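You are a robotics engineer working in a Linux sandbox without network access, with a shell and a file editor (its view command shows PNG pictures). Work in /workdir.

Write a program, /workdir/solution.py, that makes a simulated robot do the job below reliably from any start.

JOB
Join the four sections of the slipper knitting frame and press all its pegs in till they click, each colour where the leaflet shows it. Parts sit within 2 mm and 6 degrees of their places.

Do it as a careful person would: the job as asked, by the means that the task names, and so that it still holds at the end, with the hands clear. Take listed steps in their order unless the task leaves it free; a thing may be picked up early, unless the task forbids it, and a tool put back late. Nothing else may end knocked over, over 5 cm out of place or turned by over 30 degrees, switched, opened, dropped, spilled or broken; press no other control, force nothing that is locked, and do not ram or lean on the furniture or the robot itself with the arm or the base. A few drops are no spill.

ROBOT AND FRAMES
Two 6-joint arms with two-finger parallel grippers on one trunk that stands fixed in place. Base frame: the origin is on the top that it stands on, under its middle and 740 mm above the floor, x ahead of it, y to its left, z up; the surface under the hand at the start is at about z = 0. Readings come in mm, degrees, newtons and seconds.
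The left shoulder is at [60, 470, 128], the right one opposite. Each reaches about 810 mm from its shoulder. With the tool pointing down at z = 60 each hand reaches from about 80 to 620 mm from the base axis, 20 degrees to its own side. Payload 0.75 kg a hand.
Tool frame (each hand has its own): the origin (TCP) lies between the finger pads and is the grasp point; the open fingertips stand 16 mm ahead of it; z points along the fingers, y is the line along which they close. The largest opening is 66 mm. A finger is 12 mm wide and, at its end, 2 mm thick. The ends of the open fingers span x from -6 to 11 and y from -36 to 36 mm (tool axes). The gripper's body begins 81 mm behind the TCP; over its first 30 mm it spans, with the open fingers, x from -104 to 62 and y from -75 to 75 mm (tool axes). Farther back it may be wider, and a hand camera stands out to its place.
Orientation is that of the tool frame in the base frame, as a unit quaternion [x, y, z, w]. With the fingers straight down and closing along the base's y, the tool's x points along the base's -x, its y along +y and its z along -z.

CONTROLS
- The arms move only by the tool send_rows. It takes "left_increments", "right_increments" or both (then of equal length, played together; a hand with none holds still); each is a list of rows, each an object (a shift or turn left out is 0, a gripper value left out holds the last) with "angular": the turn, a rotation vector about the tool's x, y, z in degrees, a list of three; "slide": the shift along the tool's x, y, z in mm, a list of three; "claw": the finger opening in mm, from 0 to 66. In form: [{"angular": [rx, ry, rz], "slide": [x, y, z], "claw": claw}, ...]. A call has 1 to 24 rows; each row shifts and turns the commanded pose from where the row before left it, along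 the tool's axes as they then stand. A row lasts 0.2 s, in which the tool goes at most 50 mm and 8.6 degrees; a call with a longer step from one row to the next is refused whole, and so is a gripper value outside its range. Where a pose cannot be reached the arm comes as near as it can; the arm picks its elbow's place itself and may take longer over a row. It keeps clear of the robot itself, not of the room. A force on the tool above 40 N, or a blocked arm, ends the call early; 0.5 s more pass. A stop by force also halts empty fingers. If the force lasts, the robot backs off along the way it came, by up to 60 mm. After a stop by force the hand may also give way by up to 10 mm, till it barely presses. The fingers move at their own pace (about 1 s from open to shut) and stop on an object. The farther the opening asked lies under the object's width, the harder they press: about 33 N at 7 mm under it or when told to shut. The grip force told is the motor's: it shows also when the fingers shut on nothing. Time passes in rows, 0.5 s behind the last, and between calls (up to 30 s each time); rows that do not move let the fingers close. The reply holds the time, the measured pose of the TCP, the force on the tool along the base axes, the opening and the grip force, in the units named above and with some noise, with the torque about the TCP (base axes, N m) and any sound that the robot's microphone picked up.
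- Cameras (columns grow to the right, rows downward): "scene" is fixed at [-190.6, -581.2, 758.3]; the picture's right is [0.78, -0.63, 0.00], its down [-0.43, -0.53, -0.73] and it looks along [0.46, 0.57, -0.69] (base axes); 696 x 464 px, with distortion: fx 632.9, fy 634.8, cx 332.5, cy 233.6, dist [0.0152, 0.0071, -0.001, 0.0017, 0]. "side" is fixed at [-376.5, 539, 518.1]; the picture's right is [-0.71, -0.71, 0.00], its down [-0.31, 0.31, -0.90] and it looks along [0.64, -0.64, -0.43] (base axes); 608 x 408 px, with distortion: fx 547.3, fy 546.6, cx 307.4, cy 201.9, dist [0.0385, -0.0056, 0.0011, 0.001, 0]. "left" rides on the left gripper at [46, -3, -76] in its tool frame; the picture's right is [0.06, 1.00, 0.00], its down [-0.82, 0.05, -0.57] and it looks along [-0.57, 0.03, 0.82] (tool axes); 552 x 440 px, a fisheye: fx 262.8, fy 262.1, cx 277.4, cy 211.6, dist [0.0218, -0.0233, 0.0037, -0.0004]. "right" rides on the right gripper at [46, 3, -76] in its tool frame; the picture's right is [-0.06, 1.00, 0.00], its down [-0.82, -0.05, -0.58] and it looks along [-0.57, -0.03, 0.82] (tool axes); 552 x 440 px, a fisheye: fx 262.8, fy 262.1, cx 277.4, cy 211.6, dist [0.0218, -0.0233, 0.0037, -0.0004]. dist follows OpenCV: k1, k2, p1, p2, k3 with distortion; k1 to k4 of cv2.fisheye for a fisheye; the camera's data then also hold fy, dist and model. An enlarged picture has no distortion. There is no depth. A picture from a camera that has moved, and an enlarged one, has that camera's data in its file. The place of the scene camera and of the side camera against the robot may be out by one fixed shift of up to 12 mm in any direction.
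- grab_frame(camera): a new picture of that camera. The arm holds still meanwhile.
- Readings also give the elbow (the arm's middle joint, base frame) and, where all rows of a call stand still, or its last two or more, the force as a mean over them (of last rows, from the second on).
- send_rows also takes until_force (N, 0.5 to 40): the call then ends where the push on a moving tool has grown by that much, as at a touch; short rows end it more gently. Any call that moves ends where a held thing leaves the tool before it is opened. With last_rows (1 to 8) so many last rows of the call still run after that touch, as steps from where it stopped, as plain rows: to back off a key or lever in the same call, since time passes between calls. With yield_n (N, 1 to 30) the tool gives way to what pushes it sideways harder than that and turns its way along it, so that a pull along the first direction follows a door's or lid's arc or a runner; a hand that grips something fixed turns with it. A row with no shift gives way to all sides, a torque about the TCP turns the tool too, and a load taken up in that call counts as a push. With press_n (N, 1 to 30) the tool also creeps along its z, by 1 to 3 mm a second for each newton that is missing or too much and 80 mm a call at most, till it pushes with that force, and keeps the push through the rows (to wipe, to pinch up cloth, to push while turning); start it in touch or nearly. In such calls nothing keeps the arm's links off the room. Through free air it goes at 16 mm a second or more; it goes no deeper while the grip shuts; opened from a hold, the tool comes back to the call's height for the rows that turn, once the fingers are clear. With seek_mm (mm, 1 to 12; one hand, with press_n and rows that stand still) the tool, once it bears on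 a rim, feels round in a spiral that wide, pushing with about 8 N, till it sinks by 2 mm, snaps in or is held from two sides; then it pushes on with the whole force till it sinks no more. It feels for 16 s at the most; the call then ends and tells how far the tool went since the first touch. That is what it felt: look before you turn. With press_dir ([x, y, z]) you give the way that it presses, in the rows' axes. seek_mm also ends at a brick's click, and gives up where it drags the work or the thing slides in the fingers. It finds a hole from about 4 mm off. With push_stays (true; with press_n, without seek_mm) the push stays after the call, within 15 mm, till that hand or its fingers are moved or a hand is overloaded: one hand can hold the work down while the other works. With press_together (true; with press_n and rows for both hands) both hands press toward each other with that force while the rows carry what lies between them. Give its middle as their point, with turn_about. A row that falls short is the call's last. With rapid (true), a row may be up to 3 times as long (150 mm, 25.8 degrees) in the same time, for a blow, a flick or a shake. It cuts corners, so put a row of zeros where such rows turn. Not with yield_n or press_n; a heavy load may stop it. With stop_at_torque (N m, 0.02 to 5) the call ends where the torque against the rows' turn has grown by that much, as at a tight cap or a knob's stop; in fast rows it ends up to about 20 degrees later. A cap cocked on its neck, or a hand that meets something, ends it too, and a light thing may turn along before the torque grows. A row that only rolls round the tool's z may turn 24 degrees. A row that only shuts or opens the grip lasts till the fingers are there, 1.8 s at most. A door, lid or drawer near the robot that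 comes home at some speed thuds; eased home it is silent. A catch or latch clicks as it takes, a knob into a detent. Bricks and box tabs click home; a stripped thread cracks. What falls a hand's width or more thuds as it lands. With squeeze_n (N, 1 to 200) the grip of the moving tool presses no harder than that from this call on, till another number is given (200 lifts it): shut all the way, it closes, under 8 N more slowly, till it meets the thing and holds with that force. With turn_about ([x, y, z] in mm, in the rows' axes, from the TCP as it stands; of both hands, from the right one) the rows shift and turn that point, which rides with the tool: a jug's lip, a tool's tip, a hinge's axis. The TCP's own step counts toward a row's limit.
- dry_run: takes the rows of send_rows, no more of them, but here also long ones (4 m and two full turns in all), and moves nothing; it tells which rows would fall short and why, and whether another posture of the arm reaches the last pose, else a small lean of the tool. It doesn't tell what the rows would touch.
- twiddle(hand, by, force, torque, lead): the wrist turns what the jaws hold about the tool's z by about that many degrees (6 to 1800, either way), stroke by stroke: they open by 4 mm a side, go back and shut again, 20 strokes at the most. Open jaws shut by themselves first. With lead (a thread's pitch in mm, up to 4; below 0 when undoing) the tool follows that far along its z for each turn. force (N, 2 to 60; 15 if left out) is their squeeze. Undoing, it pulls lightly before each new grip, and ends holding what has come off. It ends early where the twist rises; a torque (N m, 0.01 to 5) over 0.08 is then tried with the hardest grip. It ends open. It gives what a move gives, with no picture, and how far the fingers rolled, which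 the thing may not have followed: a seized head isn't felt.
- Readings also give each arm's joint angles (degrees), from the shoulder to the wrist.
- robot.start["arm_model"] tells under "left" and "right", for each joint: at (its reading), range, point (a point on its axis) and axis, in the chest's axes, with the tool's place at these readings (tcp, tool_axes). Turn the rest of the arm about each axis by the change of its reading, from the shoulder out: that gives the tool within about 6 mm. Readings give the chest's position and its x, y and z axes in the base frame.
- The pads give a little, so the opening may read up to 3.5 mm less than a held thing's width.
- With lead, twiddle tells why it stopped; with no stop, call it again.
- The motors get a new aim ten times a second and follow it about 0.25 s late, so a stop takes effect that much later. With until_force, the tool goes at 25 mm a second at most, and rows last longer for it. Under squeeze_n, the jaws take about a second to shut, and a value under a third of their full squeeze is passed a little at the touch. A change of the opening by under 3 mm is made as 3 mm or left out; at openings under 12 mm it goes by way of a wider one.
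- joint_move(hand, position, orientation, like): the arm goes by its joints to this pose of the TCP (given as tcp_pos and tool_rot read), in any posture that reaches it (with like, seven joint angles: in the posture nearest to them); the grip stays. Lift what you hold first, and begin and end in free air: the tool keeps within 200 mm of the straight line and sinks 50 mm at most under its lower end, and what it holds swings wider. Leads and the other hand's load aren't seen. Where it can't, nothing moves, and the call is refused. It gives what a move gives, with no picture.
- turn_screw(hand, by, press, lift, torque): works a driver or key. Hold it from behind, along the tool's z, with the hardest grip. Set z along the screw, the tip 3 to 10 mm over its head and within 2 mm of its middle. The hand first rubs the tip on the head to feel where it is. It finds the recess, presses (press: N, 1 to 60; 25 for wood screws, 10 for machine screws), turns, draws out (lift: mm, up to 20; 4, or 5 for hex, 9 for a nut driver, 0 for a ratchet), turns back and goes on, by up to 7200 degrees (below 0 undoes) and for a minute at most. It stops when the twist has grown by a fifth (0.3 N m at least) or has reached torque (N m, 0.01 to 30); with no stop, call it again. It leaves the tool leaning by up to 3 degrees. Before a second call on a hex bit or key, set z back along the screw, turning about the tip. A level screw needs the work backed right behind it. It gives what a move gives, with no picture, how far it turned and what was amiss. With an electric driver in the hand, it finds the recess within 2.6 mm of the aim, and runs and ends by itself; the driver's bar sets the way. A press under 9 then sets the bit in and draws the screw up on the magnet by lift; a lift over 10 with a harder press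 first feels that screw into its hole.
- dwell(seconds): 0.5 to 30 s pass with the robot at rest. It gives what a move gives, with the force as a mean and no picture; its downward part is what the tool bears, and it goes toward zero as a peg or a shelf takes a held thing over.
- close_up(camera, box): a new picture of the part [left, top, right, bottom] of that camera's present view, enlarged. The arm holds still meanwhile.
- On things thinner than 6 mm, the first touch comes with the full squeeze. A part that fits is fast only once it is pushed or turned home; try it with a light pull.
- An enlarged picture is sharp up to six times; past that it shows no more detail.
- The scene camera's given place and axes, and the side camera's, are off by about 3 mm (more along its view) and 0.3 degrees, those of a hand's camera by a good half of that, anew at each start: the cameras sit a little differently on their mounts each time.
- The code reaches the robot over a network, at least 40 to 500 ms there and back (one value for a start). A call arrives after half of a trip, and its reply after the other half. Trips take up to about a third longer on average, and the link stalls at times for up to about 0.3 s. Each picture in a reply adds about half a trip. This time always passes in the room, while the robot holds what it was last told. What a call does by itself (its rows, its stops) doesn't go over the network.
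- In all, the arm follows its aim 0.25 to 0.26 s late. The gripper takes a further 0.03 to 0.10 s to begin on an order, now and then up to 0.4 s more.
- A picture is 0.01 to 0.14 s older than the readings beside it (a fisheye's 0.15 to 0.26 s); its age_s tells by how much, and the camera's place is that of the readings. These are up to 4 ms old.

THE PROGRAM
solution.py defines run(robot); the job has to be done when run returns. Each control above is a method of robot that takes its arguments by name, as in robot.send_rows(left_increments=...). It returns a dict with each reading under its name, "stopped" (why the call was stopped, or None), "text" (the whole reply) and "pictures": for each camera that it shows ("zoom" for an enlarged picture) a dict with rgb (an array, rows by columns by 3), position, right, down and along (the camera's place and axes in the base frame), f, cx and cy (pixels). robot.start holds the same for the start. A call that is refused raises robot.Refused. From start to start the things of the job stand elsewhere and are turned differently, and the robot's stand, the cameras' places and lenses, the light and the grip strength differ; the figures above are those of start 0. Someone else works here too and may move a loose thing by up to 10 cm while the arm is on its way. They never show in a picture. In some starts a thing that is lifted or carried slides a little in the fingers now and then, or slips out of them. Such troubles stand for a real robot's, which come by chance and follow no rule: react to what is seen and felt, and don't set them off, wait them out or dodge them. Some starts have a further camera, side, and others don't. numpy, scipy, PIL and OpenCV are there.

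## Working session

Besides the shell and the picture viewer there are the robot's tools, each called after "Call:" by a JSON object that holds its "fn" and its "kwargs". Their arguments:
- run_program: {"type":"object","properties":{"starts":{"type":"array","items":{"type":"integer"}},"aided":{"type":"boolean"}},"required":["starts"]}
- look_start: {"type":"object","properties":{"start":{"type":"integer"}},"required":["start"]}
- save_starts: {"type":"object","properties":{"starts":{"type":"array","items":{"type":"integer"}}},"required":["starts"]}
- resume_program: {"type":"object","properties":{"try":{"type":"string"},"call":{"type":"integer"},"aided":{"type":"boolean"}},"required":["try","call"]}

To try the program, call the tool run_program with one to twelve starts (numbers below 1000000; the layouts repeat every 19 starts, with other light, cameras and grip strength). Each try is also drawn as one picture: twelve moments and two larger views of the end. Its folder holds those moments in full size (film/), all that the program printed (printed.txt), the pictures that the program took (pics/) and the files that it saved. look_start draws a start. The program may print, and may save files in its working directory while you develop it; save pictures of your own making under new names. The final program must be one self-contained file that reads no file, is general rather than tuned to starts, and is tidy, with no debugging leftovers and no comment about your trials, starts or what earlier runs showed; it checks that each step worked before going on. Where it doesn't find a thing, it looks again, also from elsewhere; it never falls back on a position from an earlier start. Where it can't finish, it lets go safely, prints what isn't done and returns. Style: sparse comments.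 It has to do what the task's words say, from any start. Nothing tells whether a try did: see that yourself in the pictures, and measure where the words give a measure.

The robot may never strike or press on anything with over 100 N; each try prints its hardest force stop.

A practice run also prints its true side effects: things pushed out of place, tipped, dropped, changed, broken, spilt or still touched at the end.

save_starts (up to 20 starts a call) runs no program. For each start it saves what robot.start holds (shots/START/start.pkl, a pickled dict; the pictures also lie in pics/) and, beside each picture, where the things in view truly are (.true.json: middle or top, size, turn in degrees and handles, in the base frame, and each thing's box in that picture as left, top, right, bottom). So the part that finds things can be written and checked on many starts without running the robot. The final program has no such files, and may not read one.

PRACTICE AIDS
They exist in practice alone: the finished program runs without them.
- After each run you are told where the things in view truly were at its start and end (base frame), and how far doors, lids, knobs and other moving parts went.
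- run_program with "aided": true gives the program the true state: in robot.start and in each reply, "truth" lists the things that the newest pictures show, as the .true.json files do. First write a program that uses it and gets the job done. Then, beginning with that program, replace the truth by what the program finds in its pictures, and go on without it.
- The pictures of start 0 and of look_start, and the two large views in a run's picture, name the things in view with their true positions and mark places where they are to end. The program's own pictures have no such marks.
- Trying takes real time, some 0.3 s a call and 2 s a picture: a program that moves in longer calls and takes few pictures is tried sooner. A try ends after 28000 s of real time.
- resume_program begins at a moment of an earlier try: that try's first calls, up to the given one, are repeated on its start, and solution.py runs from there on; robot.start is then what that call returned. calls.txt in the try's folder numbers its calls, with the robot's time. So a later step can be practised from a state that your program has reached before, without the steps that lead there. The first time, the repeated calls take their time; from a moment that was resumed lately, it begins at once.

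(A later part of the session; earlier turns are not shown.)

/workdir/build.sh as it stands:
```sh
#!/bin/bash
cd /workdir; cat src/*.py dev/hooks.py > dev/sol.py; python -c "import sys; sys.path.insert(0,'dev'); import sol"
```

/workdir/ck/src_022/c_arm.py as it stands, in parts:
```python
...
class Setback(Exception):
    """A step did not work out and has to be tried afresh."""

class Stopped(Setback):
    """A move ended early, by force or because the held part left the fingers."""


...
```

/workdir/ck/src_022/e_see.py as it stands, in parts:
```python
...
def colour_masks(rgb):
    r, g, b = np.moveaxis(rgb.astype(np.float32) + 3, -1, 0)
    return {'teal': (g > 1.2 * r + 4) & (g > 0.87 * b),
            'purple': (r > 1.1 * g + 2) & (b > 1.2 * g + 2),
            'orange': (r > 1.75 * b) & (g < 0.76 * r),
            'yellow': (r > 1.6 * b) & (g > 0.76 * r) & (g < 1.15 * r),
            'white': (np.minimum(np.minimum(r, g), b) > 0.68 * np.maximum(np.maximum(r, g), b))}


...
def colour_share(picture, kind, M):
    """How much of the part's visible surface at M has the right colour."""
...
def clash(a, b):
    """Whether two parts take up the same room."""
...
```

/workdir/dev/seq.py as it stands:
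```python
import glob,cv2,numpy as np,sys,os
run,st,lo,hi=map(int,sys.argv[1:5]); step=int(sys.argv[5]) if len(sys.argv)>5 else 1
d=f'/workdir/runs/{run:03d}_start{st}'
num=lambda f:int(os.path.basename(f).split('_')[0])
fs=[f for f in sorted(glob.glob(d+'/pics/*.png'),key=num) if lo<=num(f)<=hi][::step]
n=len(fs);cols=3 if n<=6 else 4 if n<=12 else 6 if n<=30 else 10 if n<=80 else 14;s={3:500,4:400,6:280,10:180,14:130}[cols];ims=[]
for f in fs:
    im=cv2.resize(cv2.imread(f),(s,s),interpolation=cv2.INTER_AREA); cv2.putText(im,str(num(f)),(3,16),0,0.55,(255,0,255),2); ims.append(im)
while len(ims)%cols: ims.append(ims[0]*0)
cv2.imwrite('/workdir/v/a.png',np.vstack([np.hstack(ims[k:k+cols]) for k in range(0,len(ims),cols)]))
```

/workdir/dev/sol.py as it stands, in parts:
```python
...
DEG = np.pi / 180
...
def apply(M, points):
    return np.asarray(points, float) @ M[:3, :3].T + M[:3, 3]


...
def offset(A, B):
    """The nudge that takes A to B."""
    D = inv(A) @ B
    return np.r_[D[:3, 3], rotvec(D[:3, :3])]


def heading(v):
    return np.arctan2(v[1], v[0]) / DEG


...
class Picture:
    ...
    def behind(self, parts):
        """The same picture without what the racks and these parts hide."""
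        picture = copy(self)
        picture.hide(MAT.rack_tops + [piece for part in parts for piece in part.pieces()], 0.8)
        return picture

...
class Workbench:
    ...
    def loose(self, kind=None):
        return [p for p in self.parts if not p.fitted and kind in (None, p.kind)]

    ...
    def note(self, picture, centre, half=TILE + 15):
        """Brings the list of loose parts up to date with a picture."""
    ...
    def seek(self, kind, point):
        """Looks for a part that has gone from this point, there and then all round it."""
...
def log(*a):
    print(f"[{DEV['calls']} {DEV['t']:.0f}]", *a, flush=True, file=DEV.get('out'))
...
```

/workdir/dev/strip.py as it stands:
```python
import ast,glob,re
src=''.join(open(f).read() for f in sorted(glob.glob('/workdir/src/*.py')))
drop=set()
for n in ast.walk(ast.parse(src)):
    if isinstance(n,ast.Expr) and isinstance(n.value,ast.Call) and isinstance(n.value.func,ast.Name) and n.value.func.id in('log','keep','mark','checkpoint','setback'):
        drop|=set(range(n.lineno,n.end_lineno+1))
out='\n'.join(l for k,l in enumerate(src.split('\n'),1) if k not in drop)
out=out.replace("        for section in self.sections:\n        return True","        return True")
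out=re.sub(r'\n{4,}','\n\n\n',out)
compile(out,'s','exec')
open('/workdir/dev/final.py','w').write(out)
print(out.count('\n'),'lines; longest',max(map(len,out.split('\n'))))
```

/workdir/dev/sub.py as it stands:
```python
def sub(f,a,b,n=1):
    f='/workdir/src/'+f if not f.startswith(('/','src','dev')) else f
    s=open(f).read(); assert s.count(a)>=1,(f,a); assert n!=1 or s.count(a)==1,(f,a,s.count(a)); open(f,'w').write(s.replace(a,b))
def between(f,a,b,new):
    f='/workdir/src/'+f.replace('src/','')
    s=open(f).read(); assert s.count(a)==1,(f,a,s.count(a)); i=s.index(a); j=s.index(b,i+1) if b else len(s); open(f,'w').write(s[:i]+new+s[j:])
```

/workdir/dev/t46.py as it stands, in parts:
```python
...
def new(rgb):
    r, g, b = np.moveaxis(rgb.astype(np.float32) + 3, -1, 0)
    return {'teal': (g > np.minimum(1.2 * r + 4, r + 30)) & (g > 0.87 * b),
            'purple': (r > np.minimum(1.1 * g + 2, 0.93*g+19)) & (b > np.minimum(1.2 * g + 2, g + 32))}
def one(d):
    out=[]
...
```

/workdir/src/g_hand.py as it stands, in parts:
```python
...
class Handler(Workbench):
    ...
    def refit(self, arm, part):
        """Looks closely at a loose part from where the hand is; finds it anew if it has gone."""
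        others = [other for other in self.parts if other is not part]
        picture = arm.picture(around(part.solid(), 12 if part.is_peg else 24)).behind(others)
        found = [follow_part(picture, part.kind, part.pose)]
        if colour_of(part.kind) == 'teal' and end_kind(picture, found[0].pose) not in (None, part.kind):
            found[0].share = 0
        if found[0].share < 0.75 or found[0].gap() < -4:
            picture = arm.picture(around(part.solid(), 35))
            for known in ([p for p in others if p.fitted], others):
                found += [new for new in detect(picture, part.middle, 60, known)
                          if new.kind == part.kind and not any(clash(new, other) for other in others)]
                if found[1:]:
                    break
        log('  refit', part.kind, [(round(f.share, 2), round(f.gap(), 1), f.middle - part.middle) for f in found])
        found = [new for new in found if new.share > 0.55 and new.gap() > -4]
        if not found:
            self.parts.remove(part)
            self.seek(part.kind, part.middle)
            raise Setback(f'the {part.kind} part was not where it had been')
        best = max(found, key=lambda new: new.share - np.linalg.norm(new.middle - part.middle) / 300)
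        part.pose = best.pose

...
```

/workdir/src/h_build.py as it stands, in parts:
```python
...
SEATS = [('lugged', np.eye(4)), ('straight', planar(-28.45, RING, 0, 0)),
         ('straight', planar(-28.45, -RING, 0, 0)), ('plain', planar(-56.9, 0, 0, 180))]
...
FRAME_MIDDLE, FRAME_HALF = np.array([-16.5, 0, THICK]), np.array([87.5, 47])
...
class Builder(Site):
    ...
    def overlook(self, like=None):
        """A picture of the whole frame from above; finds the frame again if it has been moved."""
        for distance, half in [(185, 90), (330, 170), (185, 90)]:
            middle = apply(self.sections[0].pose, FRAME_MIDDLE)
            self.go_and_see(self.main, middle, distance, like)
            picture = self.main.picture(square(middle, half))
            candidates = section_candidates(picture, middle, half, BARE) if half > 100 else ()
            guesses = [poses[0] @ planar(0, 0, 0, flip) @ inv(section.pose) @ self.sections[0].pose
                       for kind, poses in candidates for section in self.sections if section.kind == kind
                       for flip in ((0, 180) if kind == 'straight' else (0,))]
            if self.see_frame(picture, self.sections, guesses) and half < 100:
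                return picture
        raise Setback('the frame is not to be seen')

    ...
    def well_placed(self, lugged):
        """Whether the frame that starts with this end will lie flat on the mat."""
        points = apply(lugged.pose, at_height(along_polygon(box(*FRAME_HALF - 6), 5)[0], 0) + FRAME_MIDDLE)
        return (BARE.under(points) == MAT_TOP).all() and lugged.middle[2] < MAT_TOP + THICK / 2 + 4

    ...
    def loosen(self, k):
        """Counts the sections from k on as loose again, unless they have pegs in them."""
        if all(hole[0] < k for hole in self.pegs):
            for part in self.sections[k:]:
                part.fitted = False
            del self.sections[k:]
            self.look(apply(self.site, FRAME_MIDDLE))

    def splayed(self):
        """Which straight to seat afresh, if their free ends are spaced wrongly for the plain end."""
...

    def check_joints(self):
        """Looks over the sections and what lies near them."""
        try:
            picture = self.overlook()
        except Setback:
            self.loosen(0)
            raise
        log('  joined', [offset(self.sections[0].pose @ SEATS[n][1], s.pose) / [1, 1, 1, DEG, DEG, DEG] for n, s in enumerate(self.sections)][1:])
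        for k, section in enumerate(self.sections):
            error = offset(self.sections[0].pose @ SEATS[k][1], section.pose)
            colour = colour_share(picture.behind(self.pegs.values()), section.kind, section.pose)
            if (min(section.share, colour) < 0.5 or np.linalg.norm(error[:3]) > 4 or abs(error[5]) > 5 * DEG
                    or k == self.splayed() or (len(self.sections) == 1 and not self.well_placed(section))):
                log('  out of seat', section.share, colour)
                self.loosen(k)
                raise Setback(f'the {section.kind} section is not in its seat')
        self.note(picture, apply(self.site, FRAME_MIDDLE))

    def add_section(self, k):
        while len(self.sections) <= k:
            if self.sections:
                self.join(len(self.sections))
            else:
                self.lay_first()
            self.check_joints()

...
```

View /workdir/v/a.png

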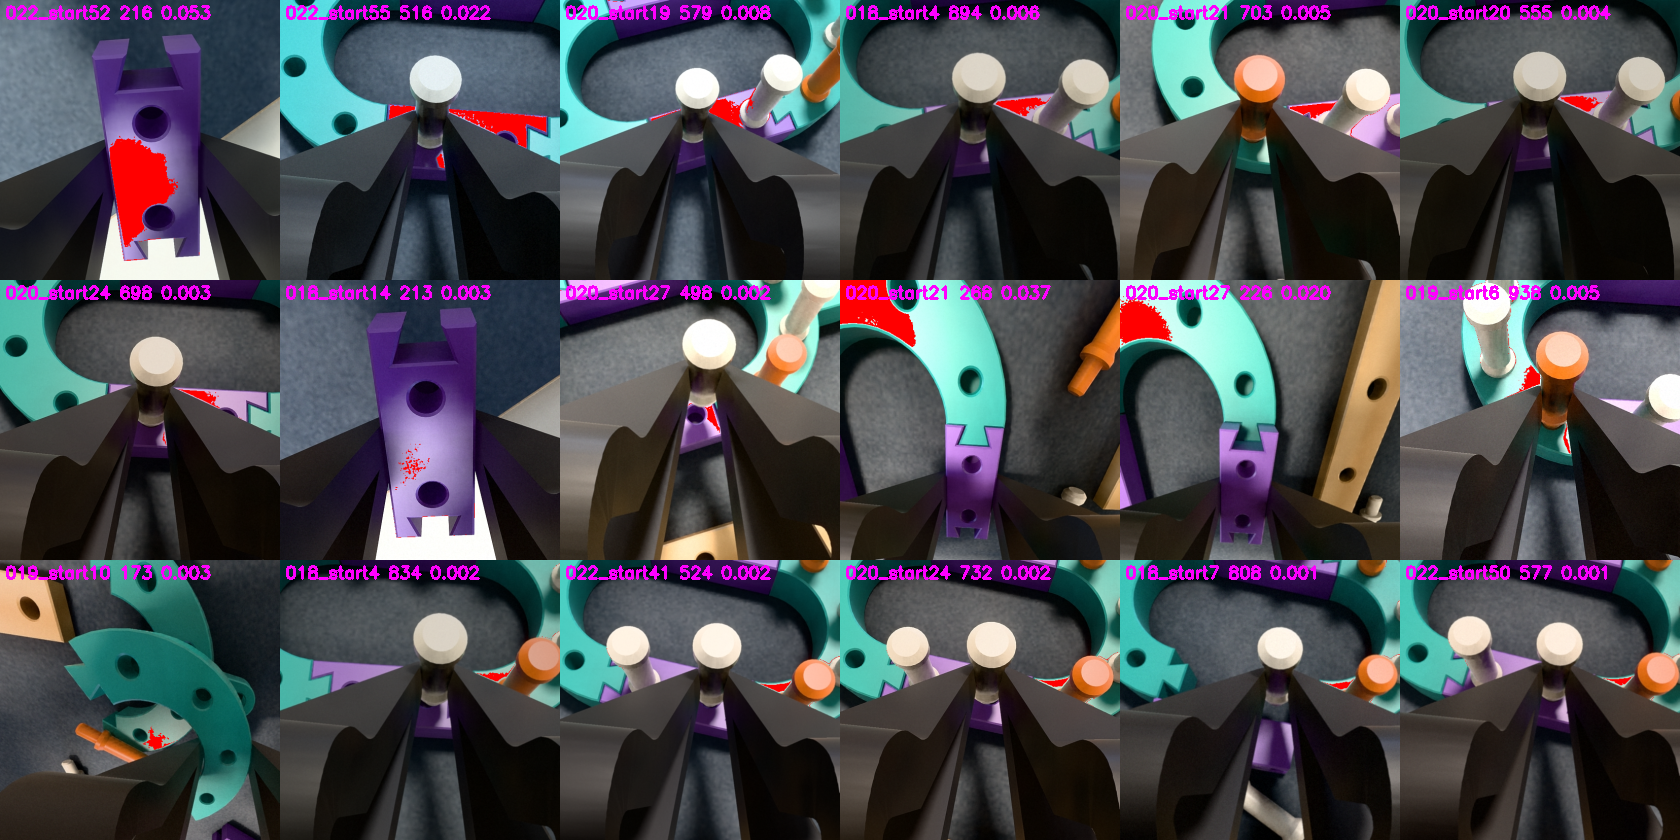

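```bash
cd /workdir && cat > /tmp/e.py <<'E'
from sub import *
sub('src/e_see.py','''    return {'teal': (g > 1.2 * r + 4) & (g > 0.87 * b),
            'purple': (r > 1.1 * g + 2) & (b > 1.2 * g + 2),
''','''    return {'teal': (g > np.minimum(1.2 * r + 4, r + 30)) & (g > 0.87 * b),
            'purple': (r > np.minimum(1.1 * g + 2, 0.93 * g + 19)) & (b > np.minimum(1.2 * g + 2, g + 32)),
''')
between('src/h_build.py','''    def check_joints(self):''','''    def add_section(self, k):''','''    def in_seat(self, picture, k):
        section = self.sections[k]
        error = offset(self.sections[0].pose @ SEATS[k][1], section.pose)
        colour = colour_share(picture.behind(self.pegs.values()), section.kind, section.pose)
        log('  seat', k, round(section.share, 2), round(colour, 2), error / [1, 1, 1, DEG, DEG, DEG])
        return (min(section.share, colour) > 0.5 and k != self.splayed()
                and np.linalg.norm(error[:3]) < 4 and abs(error[5]) < 5 * DEG
                and (len(self.sections) > 1 or self.well_placed(section)))

    def check_joints(self):
        """Looks over the sections, from up to three sides, and at what lies near them."""
        doubtful, yaw = range(len(self.sections)), heading(self.site[:, 0])
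        for like in (None, (yaw + 90, 25), (yaw - 90, 25)):
            with suppress(Lost):
                picture = self.overlook(like)
                doubtful = [k for k in doubtful if not self.in_seat(picture, k)]
                if not doubtful:
                    self.note(picture, apply(self.site, FRAME_MIDDLE))
                    return
        self.loosen(doubtful[0])
        raise Setback(f'the {SEATS[doubtful[0]][0]} section is not in its seat')

''')
sub('src/h_build.py',"raise Setback('the frame is not to be seen')","raise Lost('the frame is not to be seen')")
sub('src/c_arm.py','''class Stopped(Setback):''','''class Lost(Setback):
    """The frame was not found in a picture."""


class Stopped(Setback):''')
sub('src/g_hand.py','''            self.seek(part.kind, part.middle)
            raise Setback(f'the {part.kind} part was not''','''            self.seek(part.kind, part.middle)
            for new in self.loose(part.kind):
                new.failures += part.failures * clash(new, part)
            raise Setback(f'the {part.kind} part was not''')
E
PYTHONPATH=dev python /tmp/e.py && ./build.sh && python dev/seq.py 22 54 330 1100
```

```text
(no output)
```

View /workdir/v/a.png

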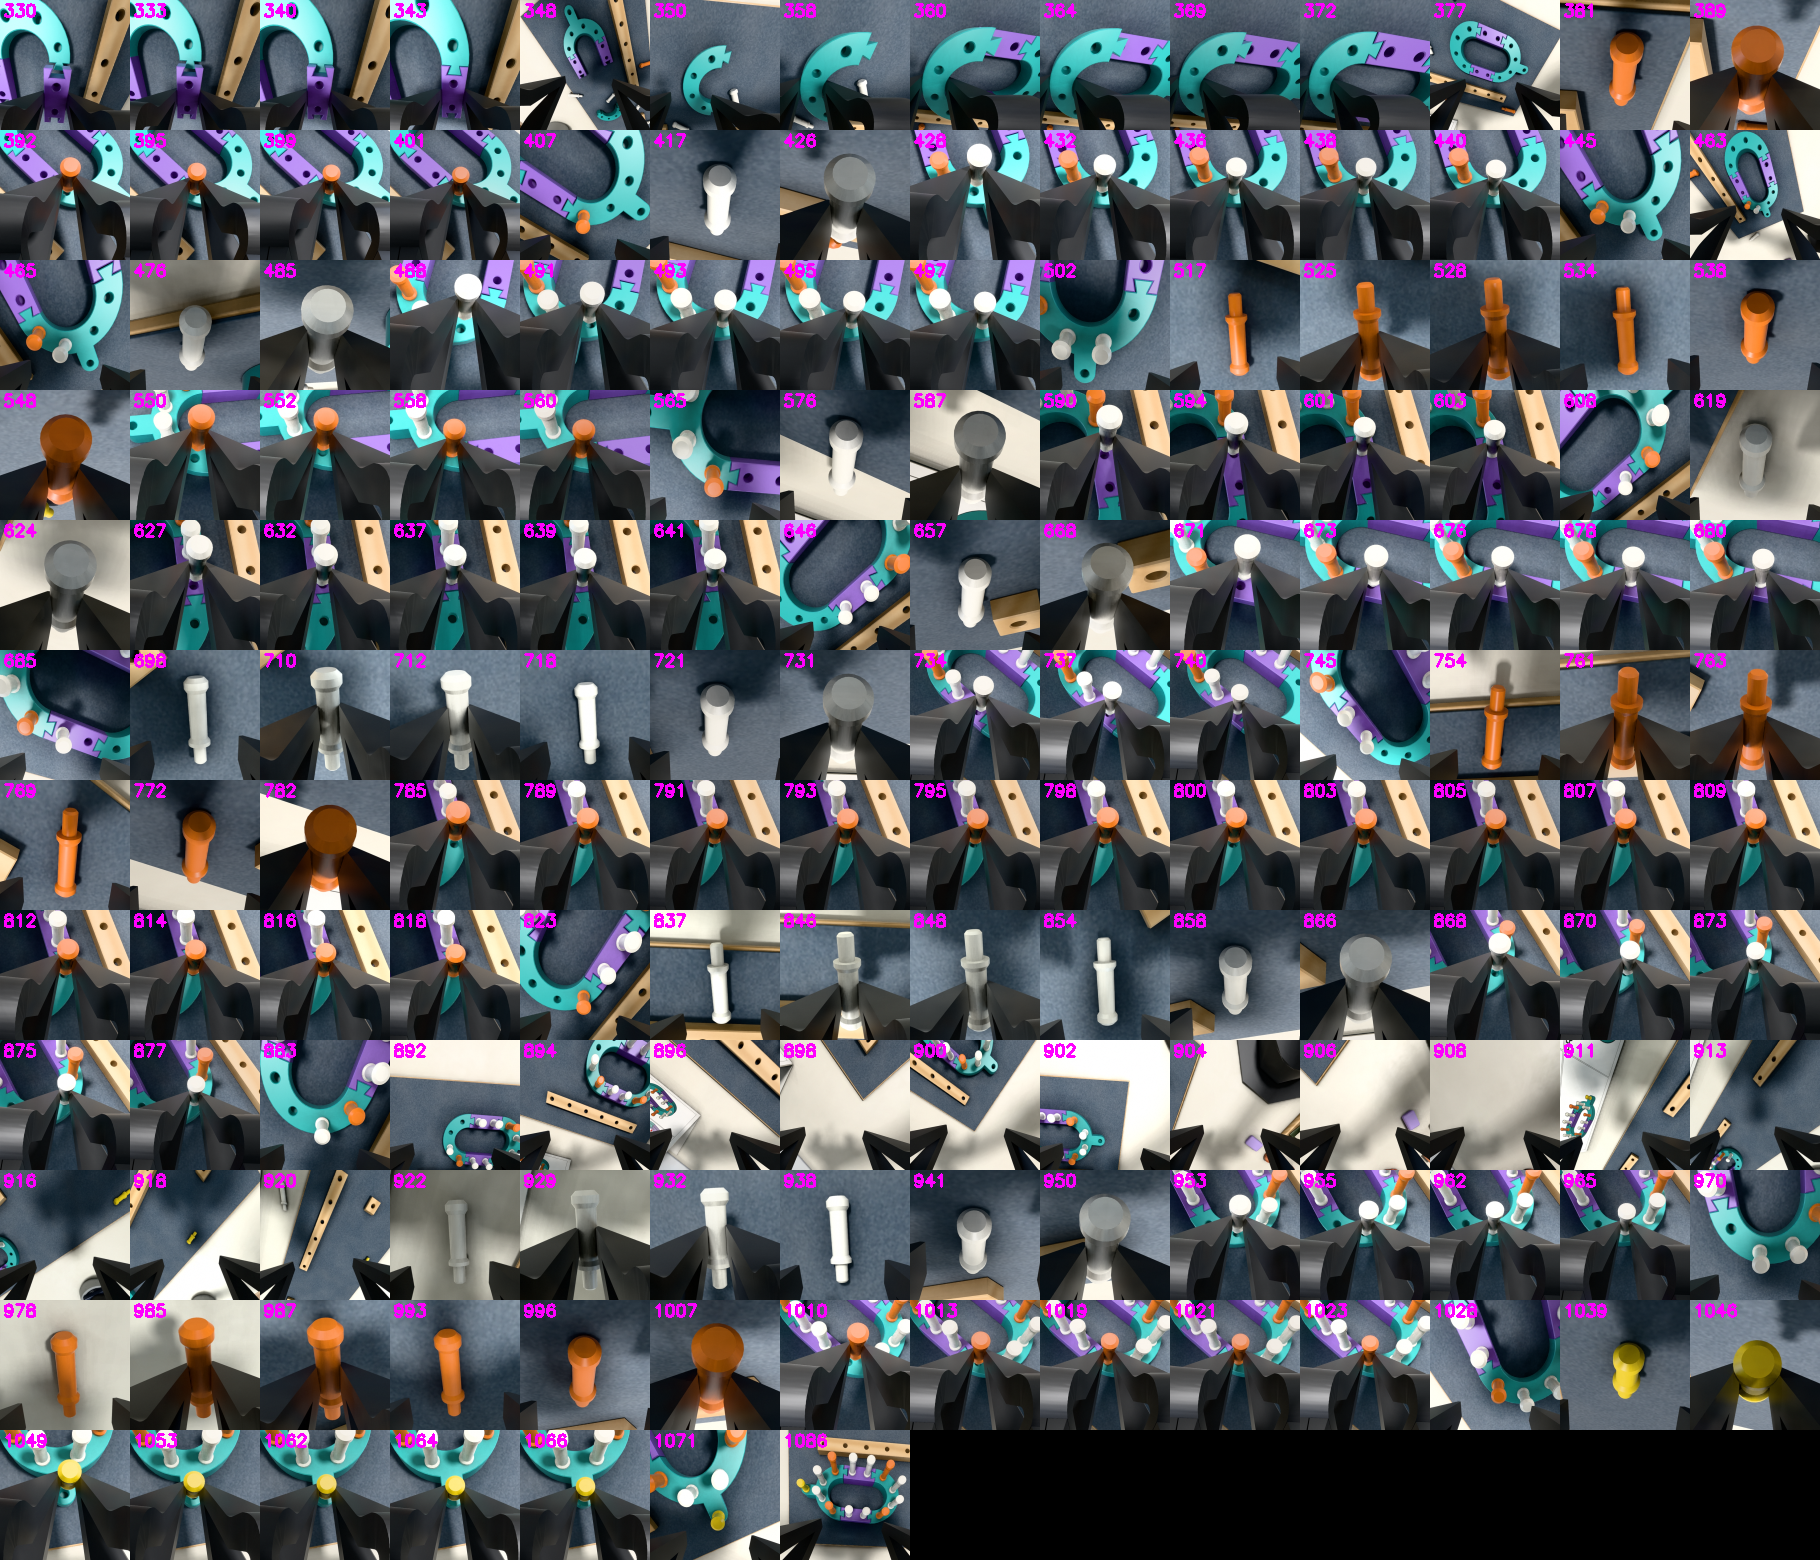

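```bash
cd /workdir && python dev/seq.py 22 54 438 466; grep -n "" runs/022_start54/calls.txt | sed -n '405,440p' | cut -d: -f2 | tr '\n' ';'
```

```text
405 756.5 s send_rows;406 757.9 s send_rows;407 759.3 s send_rows;408 760.9 s send_rows;409 762.7 s send_rows;410 764.3 s send_rows;411 765.9 s send_rows;412 767.4 s send_rows;413 768.8 s send_rows;414 770.2 s send_rows;415 771.6 s send_rows;416 773.0 s send_rows;417 774.7 s send_rows;418 777.3 s send_rows;419 779.0 s send_rows;420 779.0 s close_up;421 784.7 s send_rows;422 784.8 s close_up;423 786.7 s send_rows;424 788.5 s send_rows;425 790.2 s send_rows;426 791.9 s send_rows;427 793.4 s send_rows;428 795.0 s send_rows;429 796.4 s send_rows;430 798.2 s send_rows;431 803.7 s send_rows;432 804.7 s send_rows;433 804.8 s close_up;434 806.6 s send_rows;435 807.9 s send_rows;436 809.7 s send_rows;437 811.2 s send_rows;438 812.6 s send_rows;439 813.8 s send_rows;440 815.6 s send_rows;
```

View /workdir/v/a.png

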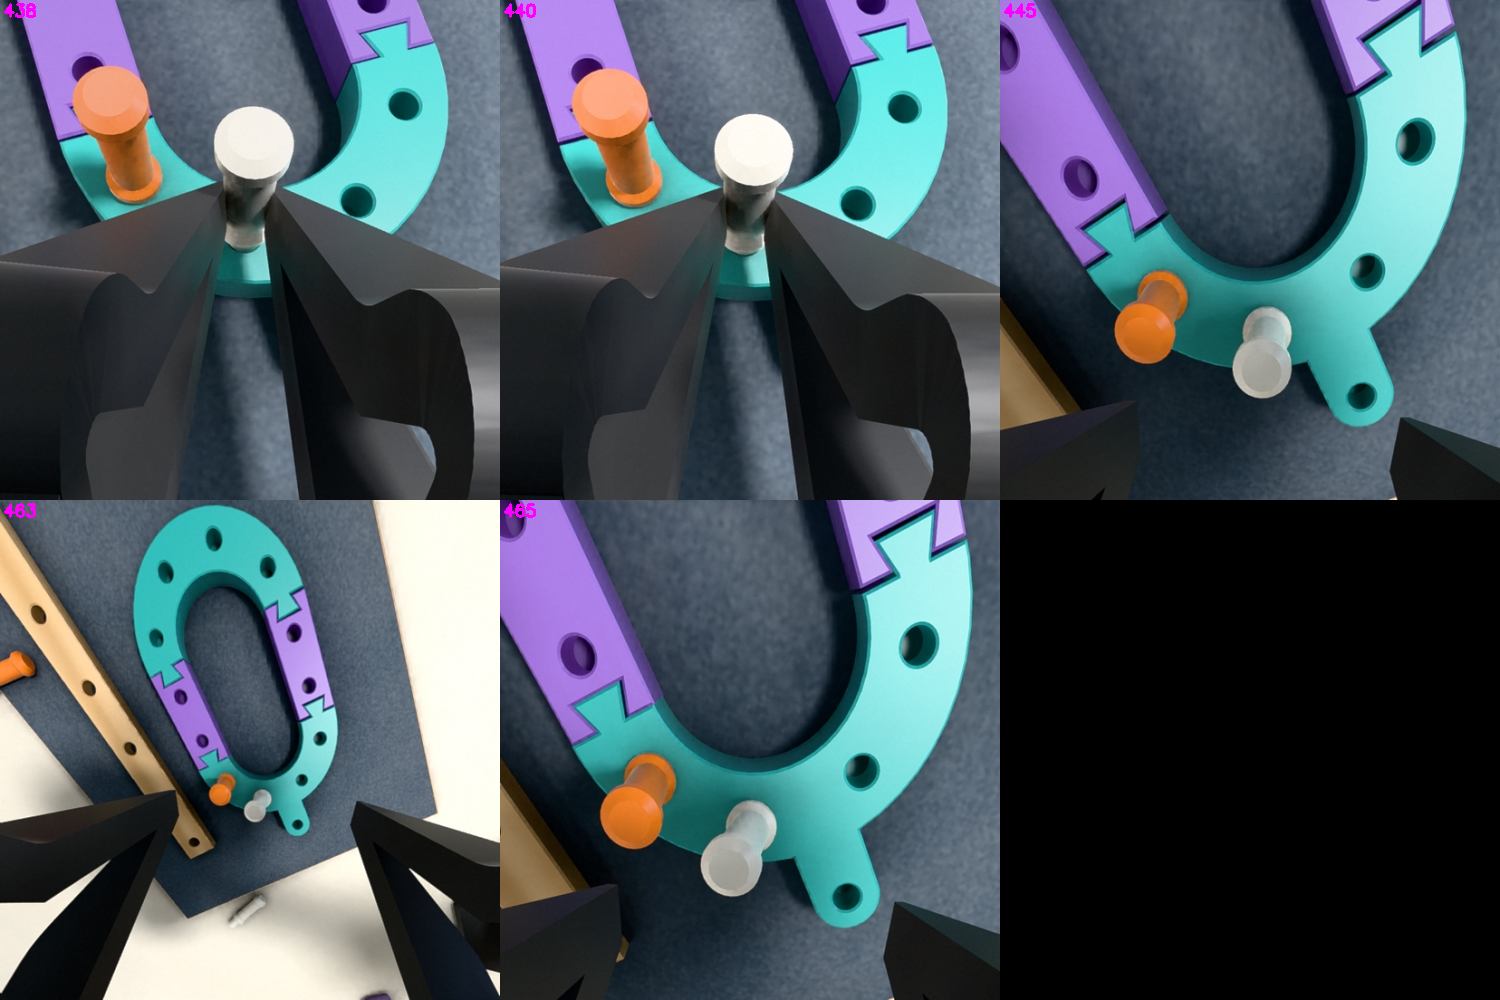

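```bash
cd /workdir && ./build.sh && python dev/strip.py && python dev/lint.py && cp dev/final.py solution.py && cp -r src ck/src_023 && sed -n '/^    def loosen/,/^    # ----.* pegs/p' solution.py; df -h /workdir | tail -1
```

```text
2160 lines; longest 110
undefined set()
    def loosen(self, k):
        """Counts the sections from k on as loose again, unless they have pegs in them."""
        if all(hole[0] < k for hole in self.pegs):
            for part in self.sections[k:]:
                part.fitted = False
            del self.sections[k:]
            self.look(apply(self.site, FRAME_MIDDLE))

    def splayed(self):
        """Which straight to seat afresh, if their free ends are spaced wrongly for the plain end."""
        if len(self.sections) != 3:
            return None
        a, b = (apply(inv(self.sections[0].pose @ SEATS[k][1]) @ self.sections[k].pose, [-25, 0, 0])[1]
                for k in (1, 2))
        jammed = any(part.failures > 1 for part in self.loose('plain'))
        return (1 if abs(a) > abs(b) else 2) if abs(a - b) > (1.2 if jammed else 2.4) else None

    def in_seat(self, picture, k):
        section = self.sections[k]
        error = offset(self.sections[0].pose @ SEATS[k][1], section.pose)
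        colour = colour_share(picture.behind(self.pegs.values()), section.kind, section.pose)
        return (min(section.share, colour) > 0.5 and k != self.splayed()
                and np.linalg.norm(error[:3]) < 4 and abs(error[5]) < 5 * DEG
                and (len(self.sections) > 1 or self.well_placed(section)))

    def check_joints(self):
        """Looks over the sections, from up to three sides, and at what lies near them."""
        doubtful, yaw = range(len(self.sections)), heading(self.site[:, 0])
        for like in (None, (yaw + 90, 25), (yaw - 90, 25)):
            with suppress(Lost):
                picture = self.overlook(like)
                doubtful = [k for k in doubtful if not self.in_seat(picture, k)]
                if not doubtful:
                    self.note(picture, apply(self.site, FRAME_MIDDLE))
                    return
        self.loosen(doubtful[0])
        raise Setback(f'the {SEATS[doubtful[0]][0]} section is not in its seat')

    def add_section(self, k):
        while len(self.sections) <= k:
            if self.sections:
                self.join(len(self.sections))
            else:
                self.lay_first()
            self.check_joints()

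    # ------------------------------------------------------------ pegs
/dev/vda        252G  7.1G   75G   9% /
```

Call:
{"fn": "run_program", "kwargs": {"starts": [57,58,59,61,62,63,64,66]}}

```text
start 57: the program ran to its end; ended at 1625 s after 965 calls; force stops 1, the hardest at 40 N; side effects: none; picture: runs/023_start57/film.png
truly, at the start (base frame, mm): lugged frame end middle [157.0, -76.0, 17.0], turned 80.0 degrees; plain frame end middle [153.0, 195.0, 16.0], turned 105.0 degrees; straight frame section middle [192.0, -271.0, 17.0], turned -38.0 degrees; straight frame section middle [219.0, 68.0, 17.0], turned -124.0 degrees; orange frame peg middle [268.0, -109.0, 14.0], turned -90.0 degrees; white frame peg middle [380.0, 131.0, 14.0], turned 126.0 degrees; white frame peg middle [246.0, -16.0, 14.0], turned -147.0 degrees; orange frame peg middle [298.0, -285.0, 14.0], turned -93.0 degrees; white frame peg middle [315.0, 217.0, 14.0], turned -162.0 degrees; white frame peg middle [412.0, 218.0, 9.0], turned 66.0 degrees; orange frame peg middle [346.0, 12.0, 14.0], turned 122.0 degrees; white frame peg middle [238.0, 234.0, 14.0], turned -166.0 degrees; white frame peg middle [309.0, 67.0, 14.0], turned 147.0 degrees; orange frame peg middle [312.0, -324.0, 14.0], turned -98.0 degrees; white frame peg middle [321.0, -19.0, 14.0], turned 131.0 degrees; white frame peg middle [469.0, -297.0, 6.0], turned 113.0 degrees
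truly, at the end (base frame, mm): lugged frame end middle [264.0, 254.0, 17.0], turned 94.0 degrees; plain frame end middle [270.0, 146.0, 17.0], turned -86.0 degrees; straight frame section middle [304.0, 196.0, 17.0], turned 94.0 degrees; straight frame section middle [232.0, 191.0, 17.0], turned 94.0 degrees; orange frame peg middle [232.0, 233.0, 38.0], turned -172.0 degrees; white frame peg middle [304.0, 183.0, 38.0], turned 61.0 degrees; white frame peg middle [231.0, 204.0, 38.0], turned -162.0 degrees; orange frame peg middle [237.0, 150.0, 38.0], turned -117.0 degrees; white frame peg middle [303.0, 209.0, 38.0], turned -12.0 degrees; white frame peg middle [232.0, 178.0, 38.0], turned -47.0 degrees; orange frame peg middle [298.0, 238.0, 38.0], turned 58.0 degrees; white frame peg middle [277.0, 256.0, 38.0], turned 57.0 degrees; white frame peg middle [250.0, 254.0, 38.0], turned 109.0 degrees; orange frame peg middle [303.0, 154.0, 38.0], turned -119.0 degrees; white frame peg middle [285.0, 134.0, 38.0], turned -110.0 degrees; white frame peg middle [257.0, 132.0, 38.0], turned -77.0 degrees
Setback: the white part is held too far askew
Setback: the frame is not where it had been
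Setback: the frame is not where it had been
The frame is joined and all its pegs are home.

start 58: the program ran to its end; ended at 2025 s after 975 calls; force stops 0; side effects: none; picture: runs/023_start58/film.png
truly, at the start (base frame, mm): lugged frame end middle [257.0, 161.0, 17.0], turned 87.0 degrees; plain frame end middle [409.0, 284.0, 16.0], turned 152.0 degrees; straight frame section middle [220.0, 19.0, 17.0], turned -105.0 degrees; straight frame section middle [199.0, -278.0, 17.0], turned 111.0 degrees; orange frame peg middle [267.0, -11.0, 14.0], turned 43.0 degrees; white frame peg middle [140.0, -162.0, 6.0], turned 174.0 degrees; white frame peg middle [305.0, 13.0, 14.0], turned 90.0 degrees; orange frame peg middle [417.0, -180.0, 9.0], turned -64.0 degrees; white frame peg middle [227.0, -53.0, 14.0], turned -32.0 degrees; white frame peg middle [337.0, 15.0, 14.0], turned -25.0 degrees; orange frame peg middle [105.0, 77.0, 6.0], turned 178.0 degrees; white frame peg middle [198.0, 266.0, 14.0], turned 93.0 degrees; white frame peg middle [415.0, -125.0, 6.0], turned 10.0 degrees; orange frame peg middle [387.0, -273.0, 14.0], turned 14.0 degrees; white frame peg middle [209.0, -126.0, 14.0], turned 120.0 degrees; white frame peg middle [442.0, -299.0, 6.0], turned 169.0 degrees
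truly, at the end (base frame, mm): lugged frame end middle [235.0, 242.0, 17.0], turned 92.0 degrees; plain frame end middle [237.0, 133.0, 17.0], turned -89.0 degrees; straight frame section middle [201.0, 180.0, 17.0], turned 92.0 degrees; straight frame section middle [272.0, 183.0, 17.0], turned -89.0 degrees; orange frame peg middle [268.0, 225.0, 38.0], turned -24.0 degrees; white frame peg middle [201.0, 167.0, 38.0], turned 15.0 degrees; white frame peg middle [221.0, 243.0, 38.0], turned -174.0 degrees; orange frame peg middle [271.0, 140.0, 38.0], turned 17.0 degrees; white frame peg middle [272.0, 196.0, 38.0], turned -23.0 degrees; white frame peg middle [251.0, 120.0, 38.0], turned 137.0 degrees; orange frame peg middle [204.0, 139.0, 38.0], turned 91.0 degrees; white frame peg middle [248.0, 244.0, 38.0], turned 84.0 degrees; white frame peg middle [224.0, 120.0, 38.0], turned 44.0 degrees; orange frame peg middle [202.0, 223.0, 38.0], turned 146.0 degrees; white frame peg middle [273.0, 170.0, 38.0], turned -2.0 degrees; white frame peg middle [200.0, 193.0, 38.0], turned 151.0 degrees
Setback: the white part was not where it had been
The frame is joined and all its pegs are home.

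start 59: the program ran to its end; ended at 1749 s after 1026 calls; force stops 0; side effects: none; picture: runs/023_start59/film.png
truly, at the start (base frame, mm): lugged frame end middle [248.0, 69.0, 17.0], turned -109.0 degrees; plain frame end middle [225.0, 317.0, 17.0], turned -108.0 degrees; straight frame section middle [208.0, -231.0, 17.0], turned -144.0 degrees; straight frame section middle [170.0, -53.0, 17.0], turned 138.0 degrees; orange frame peg middle [308.0, 226.0, 14.0], turned -122.0 degrees; white frame peg middle [227.0, 388.0, 14.0], turned -73.0 degrees; white frame peg middle [389.0, 303.0, 14.0], turned 96.0 degrees; orange frame peg middle [441.0, -107.0, 6.0], turned -33.0 degrees; white frame peg middle [382.0, 245.0, 14.0], turned 112.0 degrees; white frame peg middle [314.0, 140.0, 14.0], turned -108.0 degrees; orange frame peg middle [196.0, 198.0, 14.0], turned 128.0 degrees; white frame peg middle [303.0, 367.0, 14.0], turned 122.0 degrees; white frame peg middle [385.0, 22.0, 14.0], turned -121.0 degrees; orange frame peg middle [293.0, -138.0, 14.0], turned 180.0 degrees; white frame peg middle [212.0, 231.0, 14.0], turned 69.0 degrees; white frame peg middle [377.0, -272.0, 6.0], turned 144.0 degrees
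truly, at the end (base frame, mm): lugged frame end middle [218.0, 237.0, 17.0], turned 96.0 degrees; plain frame end middle [228.0, 129.0, 17.0], turned -84.0 degrees; straight frame section middle [259.0, 181.0, 17.0], turned 96.0 degrees; straight frame section middle [188.0, 173.0, 17.0], turned 96.0 degrees; orange frame peg middle [186.0, 215.0, 38.0], turned -176.0 degrees; white frame peg middle [189.0, 160.0, 38.0], turned 180.0 degrees; white frame peg middle [261.0, 168.0, 38.0], turned 10.0 degrees; orange frame peg middle [194.0, 131.0, 38.0], turned 172.0 degrees; white frame peg middle [258.0, 193.0, 38.0], turned 30.0 degrees; white frame peg middle [243.0, 117.0, 38.0], turned -130.0 degrees; orange frame peg middle [253.0, 222.0, 38.0], turned 36.0 degrees; white frame peg middle [204.0, 237.0, 38.0], turned -177.0 degrees; white frame peg middle [216.0, 114.0, 38.0], turned -139.0 degrees; orange frame peg middle [261.0, 138.0, 38.0], turned -97.0 degrees; white frame peg middle [231.0, 239.0, 38.0], turned 95.0 degrees; white frame peg middle [186.0, 186.0, 38.0], turned -162.0 degrees
Setback: the white part would not go in
The frame is joined and all its pegs are home.

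start 61: the program ran to its end; ended at 1696 s after 986 calls; force stops 0; side effects: none; picture: runs/023_start61/film.png
truly, at the start (base frame, mm): lugged frame end middle [263.0, -30.0, 17.0], turned 86.0 degrees; plain frame end middle [267.0, 314.0, 17.0], turned -41.0 degrees; straight frame section middle [283.0, -135.0, 17.0], turned 77.0 degrees; straight frame section middle [317.0, -268.0, 17.0], turned 38.0 degrees; orange frame peg middle [352.0, 328.0, 14.0], turned 177.0 degrees; white frame peg middle [334.0, -17.0, 14.0], turned -144.0 degrees; white frame peg middle [322.0, 72.0, 14.0], turned 136.0 degrees; orange frame peg middle [483.0, -215.0, 6.0], turned -8.0 degrees; white frame peg middle [431.0, 330.0, 14.0], turned -119.0 degrees; white frame peg middle [423.0, -51.0, 14.0], turned 147.0 degrees; orange frame peg middle [451.0, 37.0, 12.0], turned 39.0 degrees; white frame peg middle [320.0, 102.0, 14.0], turned 149.0 degrees; white frame peg middle [236.0, 117.0, 14.0], turned -124.0 degrees; orange frame peg middle [437.0, -273.0, 14.0], turned -128.0 degrees; white frame peg middle [300.0, 151.0, 14.0], turned -147.0 degrees; white frame peg middle [478.0, -176.0, 6.0], turned -7.0 degrees
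truly, at the end (base frame, mm): lugged frame end middle [268.0, 294.0, 17.0], turned 90.0 degrees; plain frame end middle [268.0, 186.0, 17.0], turned -90.0 degrees; straight frame section middle [232.0, 234.0, 17.0], turned -90.0 degrees; straight frame section middle [304.0, 234.0, 17.0], turned -90.0 degrees; orange frame peg middle [301.0, 276.0, 38.0], turned 69.0 degrees; white frame peg middle [304.0, 221.0, 38.0], turned -13.0 degrees; white frame peg middle [255.0, 173.0, 38.0], turned -95.0 degrees; orange frame peg middle [302.0, 192.0, 39.0], turned -115.0 degrees; white frame peg middle [304.0, 247.0, 38.0], turned 24.0 degrees; white frame peg middle [232.0, 247.0, 38.0], turned -172.0 degrees; orange frame peg middle [235.0, 192.0, 38.0], turned -156.0 degrees; white frame peg middle [282.0, 173.0, 38.0], turned -92.0 degrees; white frame peg middle [254.0, 295.0, 38.0], turned -161.0 degrees; orange frame peg middle [235.0, 276.0, 38.0], turned 167.0 degrees; white frame peg middle [282.0, 295.0, 38.0], turned 82.0 degrees; white frame peg middle [232.0, 221.0, 38.0], turned 147.0 degrees
The frame is joined and all its pegs are home.

start 62: the program ran to its end; ended at 1586 s after 843 calls; force stops 0; side effects: none; picture: runs/023_start62/film.png
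truly, at the start (base frame, mm): lugged frame end middle [223.0, -155.0, 17.0], turned -95.0 degrees; plain frame end middle [443.0, 179.0, 17.0], turned 178.0 degrees; straight frame section middle [200.0, 144.0, 15.0], turned 53.0 degrees; straight frame section middle [202.0, 37.0, 15.0], turned -29.0 degrees; orange frame peg middle [222.0, -9.0, 14.0], turned -158.0 degrees; white frame peg middle [326.0, 199.0, 14.0], turned -116.0 degrees; white frame peg middle [451.0, 33.0, 12.0], turned -76.0 degrees; orange frame peg middle [410.0, -236.0, 14.0], turned -91.0 degrees; white frame peg middle [326.0, 320.0, 14.0], turned -140.0 degrees; white frame peg middle [283.0, 174.0, 14.0], turned 120.0 degrees; orange frame peg middle [254.0, 135.0, 14.0], turned 140.0 degrees; white frame peg middle [318.0, 270.0, 14.0], turned -132.0 degrees; white frame peg middle [338.0, 85.0, 14.0], turned 168.0 degrees; orange frame peg middle [343.0, -265.0, 14.0], turned 152.0 degrees; white frame peg middle [324.0, 39.0, 14.0], turned -151.0 degrees; white frame peg middle [352.0, -185.0, 14.0], turned 119.0 degrees
truly, at the end (base frame, mm): lugged frame end middle [277.0, 316.0, 17.0], turned 92.0 degrees; plain frame end middle [281.0, 208.0, 17.0], turned -88.0 degrees; straight frame section middle [243.0, 254.0, 17.0], turned -88.0 degrees; straight frame section middle [315.0, 257.0, 17.0], turned 92.0 degrees; orange frame peg middle [244.0, 296.0, 38.0], turned -179.0 degrees; white frame peg middle [291.0, 317.0, 38.0], turned 96.0 degrees; white frame peg middle [243.0, 267.0, 38.0], turned 157.0 degrees; orange frame peg middle [314.0, 215.0, 38.0], turned -77.0 degrees; white frame peg middle [244.0, 241.0, 38.0], turned -124.0 degrees; white frame peg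 middle [315.0, 270.0, 38.0], turned 27.0 degrees; orange frame peg middle [311.0, 299.0, 38.0], turned 28.0 degrees; white frame peg middle [263.0, 316.0, 38.0], turned 117.0 degrees; white frame peg middle [316.0, 244.0, 38.0], turned -11.0 degrees; orange frame peg middle [247.0, 213.0, 38.0], turned -146.0 degrees; white frame peg middle [295.0, 195.0, 38.0], turned -94.0 degrees; white frame peg middle [267.0, 194.0, 38.0], turned -81.0 degrees
The frame is joined and all its pegs are home.

start 63: the program ran to its end; ended at 1776 s after 926 calls; force stops 0; side effects: none; picture: runs/023_start63/film.png
truly, at the start (base frame, mm): lugged frame end middle [295.0, 251.0, 17.0], turned -147.0 degrees; plain frame end middle [435.0, 337.0, 15.0], turned 11.0 degrees; straight frame section middle [258.0, -263.0, 17.0], turned 96.0 degrees; straight frame section middle [325.0, -98.0, 17.0], turned -116.0 degrees; orange frame peg middle [421.0, 260.0, 14.0], turned 153.0 degrees; white frame peg middle [337.0, 69.0, 14.0], turned -27.0 degrees; white frame peg middle [279.0, 48.0, 14.0], turned 89.0 degrees; orange frame peg middle [488.0, -226.0, 6.0], turned 24.0 degrees; white frame peg middle [171.0, -85.0, 6.0], turned 153.0 degrees; white frame peg middle [260.0, 96.0, 14.0], turned 10.0 degrees; orange frame peg middle [228.0, 75.0, 14.0], turned -4.0 degrees; white frame peg middle [261.0, 151.0, 14.0], turned 22.0 degrees; white frame peg middle [426.0, 19.0, 14.0], turned -9.0 degrees; orange frame peg middle [393.0, -301.0, 14.0], turned 49.0 degrees; white frame peg middle [267.0, -176.0, 14.0], turned 47.0 degrees; white frame peg middle [480.0, -168.0, 6.0], turned 42.0 degrees
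truly, at the end (base frame, mm): lugged frame end middle [277.0, 275.0, 17.0], turned 90.0 degrees; plain frame end middle [276.0, 166.0, 17.0], turned -91.0 degrees; straight frame section middle [312.0, 214.0, 17.0], turned -90.0 degrees; straight frame section middle [240.0, 215.0, 17.0], turned 90.0 degrees; orange frame peg middle [309.0, 172.0, 38.0], turned -95.0 degrees; white frame peg middle [240.0, 202.0, 38.0], turned -160.0 degrees; white frame peg middle [290.0, 276.0, 38.0], turned 82.0 degrees; orange frame peg middle [242.0, 173.0, 38.0], turned -68.0 degrees; white frame peg middle [240.0, 228.0, 38.0], turned -140.0 degrees; white frame peg middle [312.0, 201.0, 38.0], turned 22.0 degrees; orange frame peg middle [310.0, 257.0, 38.0], turned 36.0 degrees; white frame peg middle [263.0, 276.0, 38.0], turned 114.0 degrees; white frame peg middle [290.0, 152.0, 38.0], turned -97.0 degrees; orange frame peg middle [243.0, 257.0, 38.0], turned 96.0 degrees; white frame peg middle [312.0, 227.0, 38.0], turned 25.0 degrees; white frame peg middle [262.0, 153.0, 38.0], turned -123.0 degrees
The frame is joined and all its pegs are home.

start 64: the program ran to its end; ended at 295 s after 138 calls; force stops 0; side effects: none; picture: runs/023_start64/film.png
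truly, at the start (base frame, mm): lugged frame end middle [287.0, 8.0, 17.0], turned -13.0 degrees; plain frame end middle [283.0, 356.0, 17.0], turned -37.0 degrees; straight frame section middle [237.0, -207.0, 17.0], turned 146.0 degrees; straight frame section middle [435.0, 166.0, 17.0], turned -133.0 degrees; orange frame peg middle [486.0, 353.0, 6.0], turned -5.0 degrees; white frame peg middle [299.0, 149.0, 14.0], turned 99.0 degrees; white frame peg middle [244.0, 203.0, 14.0], turned 46.0 degrees; orange frame peg middle [355.0, -220.0, 13.0], turned 151.0 degrees; white frame peg middle [386.0, 71.0, 14.0], turned -116.0 degrees; white frame peg middle [241.0, 101.0, 14.0], turned -178.0 degrees; orange frame peg middle [239.0, 257.0, 14.0], turned 57.0 degrees; white frame peg middle [356.0, 225.0, 14.0], turned 177.0 degrees; white frame peg middle [305.0, -73.0, 14.0], turned -95.0 degrees; orange frame peg middle [422.0, -106.0, 14.0], turned -143.0 degrees; white frame peg middle [414.0, 220.0, 14.0], turned 99.0 degrees; white frame peg middle [517.0, -152.0, 6.0], turned -121.0 degrees
truly, at the end (base frame, mm): lugged frame end middle [287.0, 8.0, 17.0], turned -13.0 degrees; plain frame end middle [283.0, 356.0, 17.0], turned -37.0 degrees; straight frame section middle [237.0, -207.0, 17.0], turned 146.0 degrees; straight frame section middle [435.0, 166.0, 17.0], turned -133.0 degrees; orange frame peg middle [486.0, 353.0, 6.0], turned -5.0 degrees; white frame peg middle [298.0, 150.0, 14.0], turned 127.0 degrees; white frame peg middle [308.0, 97.0, 14.0], turned -89.0 degrees; orange frame peg middle [356.0, -220.0, 13.0], turned 157.0 degrees; white frame peg middle [385.0, 70.0, 14.0], turned -134.0 degrees; white frame peg middle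 [241.0, 99.0, 14.0], turned -87.0 degrees; orange frame peg middle [371.0, 128.0, 14.0], turned 121.0 degrees; white frame peg middle [354.0, 226.0, 14.0], turned 158.0 degrees; white frame peg middle [305.0, -74.0, 14.0], turned -118.0 degrees; orange frame peg middle [421.0, -107.0, 14.0], turned -125.0 degrees; white frame peg middle [413.0, 221.0, 14.0], turned 130.0 degrees; white frame peg middle [517.0, -152.0, 6.0], turned -121.0 degrees
Setback: there is no way to take the part
Setback: there is no way to take the part
Setback: there is no way to take the part
Setback: there is no way to take the part
Setback: there is no way to take the part
Setback: there is no way to take the part
Setback: there is no way to take the part
Setback: there is no way to take the part
Setback: there is no way to take the part
Setback: there is no way to take the part
Not done: the lugged end is not joined; the first straight is not joined; the second straight is not joined; the plain end is not joined; the orange peg is not home in hole 1 of the lugged end; the white peg is not home in hole 2 of the lugged end; the white peg is not home in hole 3 of the lugged end; the orange peg is not home in hole 4 of the lugged end; the white peg is not home in hole 1 of the first straight; the white peg is not home in hole 2 of the first straight; the white peg is not home in hole 1 of the second straight; the white peg is not home in hole 2 of the second straight; the orange peg is not home in hole 1 of the plain end; the white peg is not home in hole 2 of the plain end; the white peg is not home in hole 3 of the plain end; the orange peg is not home in hole 4 of the plain end; the yellow peg is not home in hole 5 of the lugged end.

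start 66: the program ran to its end; ended at 1628 s after 953 calls; force stops 0; side effects: none; picture: runs/023_start66/film.png
truly, at the start (base frame, mm): lugged frame end middle [178.0, 62.0, 17.0], turned -87.0 degrees; plain frame end middle [279.0, 240.0, 17.0], turned 160.0 degrees; straight frame section middle [281.0, 42.0, 17.0], turned 87.0 degrees; straight frame section middle [161.0, -86.0, 17.0], turned -114.0 degrees; orange frame peg middle [238.0, 407.0, 14.0], turned 136.0 degrees; white frame peg middle [265.0, 147.0, 14.0], turned -108.0 degrees; white frame peg middle [311.0, 149.0, 14.0], turned -175.0 degrees; orange frame peg middle [390.0, -99.0, 14.0], turned 155.0 degrees; white frame peg middle [361.0, 110.0, 14.0], turned -124.0 degrees; white frame peg middle [209.0, 193.0, 14.0], turned 172.0 degrees; orange frame peg middle [232.0, -31.0, 14.0], turned -133.0 degrees; white frame peg middle [190.0, 314.0, 14.0], turned -95.0 degrees; white frame peg middle [371.0, -13.0, 14.0], turned 36.0 degrees; orange frame peg middle [296.0, -301.0, 6.0], turned -86.0 degrees; white frame peg middle [350.0, 71.0, 14.0], turned -155.0 degrees; white frame peg middle [301.0, -116.0, 14.0], turned 148.0 degrees
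truly, at the end (base frame, mm): lugged frame end middle [233.0, 257.0, 17.0], turned 92.0 degrees; plain frame end middle [236.0, 148.0, 17.0], turned -89.0 degrees; straight frame section middle [199.0, 195.0, 17.0], turned -89.0 degrees; straight frame section middle [271.0, 197.0, 17.0], turned 92.0 degrees; orange frame peg middle [267.0, 240.0, 38.0], turned 32.0 degrees; white frame peg middle [247.0, 259.0, 38.0], turned 57.0 degrees; white frame peg middle [250.0, 136.0, 38.0], turned -104.0 degrees; orange frame peg middle [203.0, 154.0, 37.0], turned 176.0 degrees; white frame peg middle [271.0, 210.0, 38.0], turned 7.0 degrees; white frame peg middle [219.0, 258.0, 38.0], turned -157.0 degrees; orange frame peg middle [200.0, 238.0, 38.0], turned 180.0 degrees; white frame peg middle [199.0, 182.0, 38.0], turned -153.0 degrees; white frame peg middle [223.0, 135.0, 38.0], turned -101.0 degrees; orange frame peg middle [269.0, 155.0, 38.0], turned -94.0 degrees; white frame peg middle [271.0, 184.0, 38.0], turned 15.0 degrees; white frame peg middle [199.0, 208.0, 38.0], turned -169.0 degrees
The frame is joined and all its pegs are home.
```

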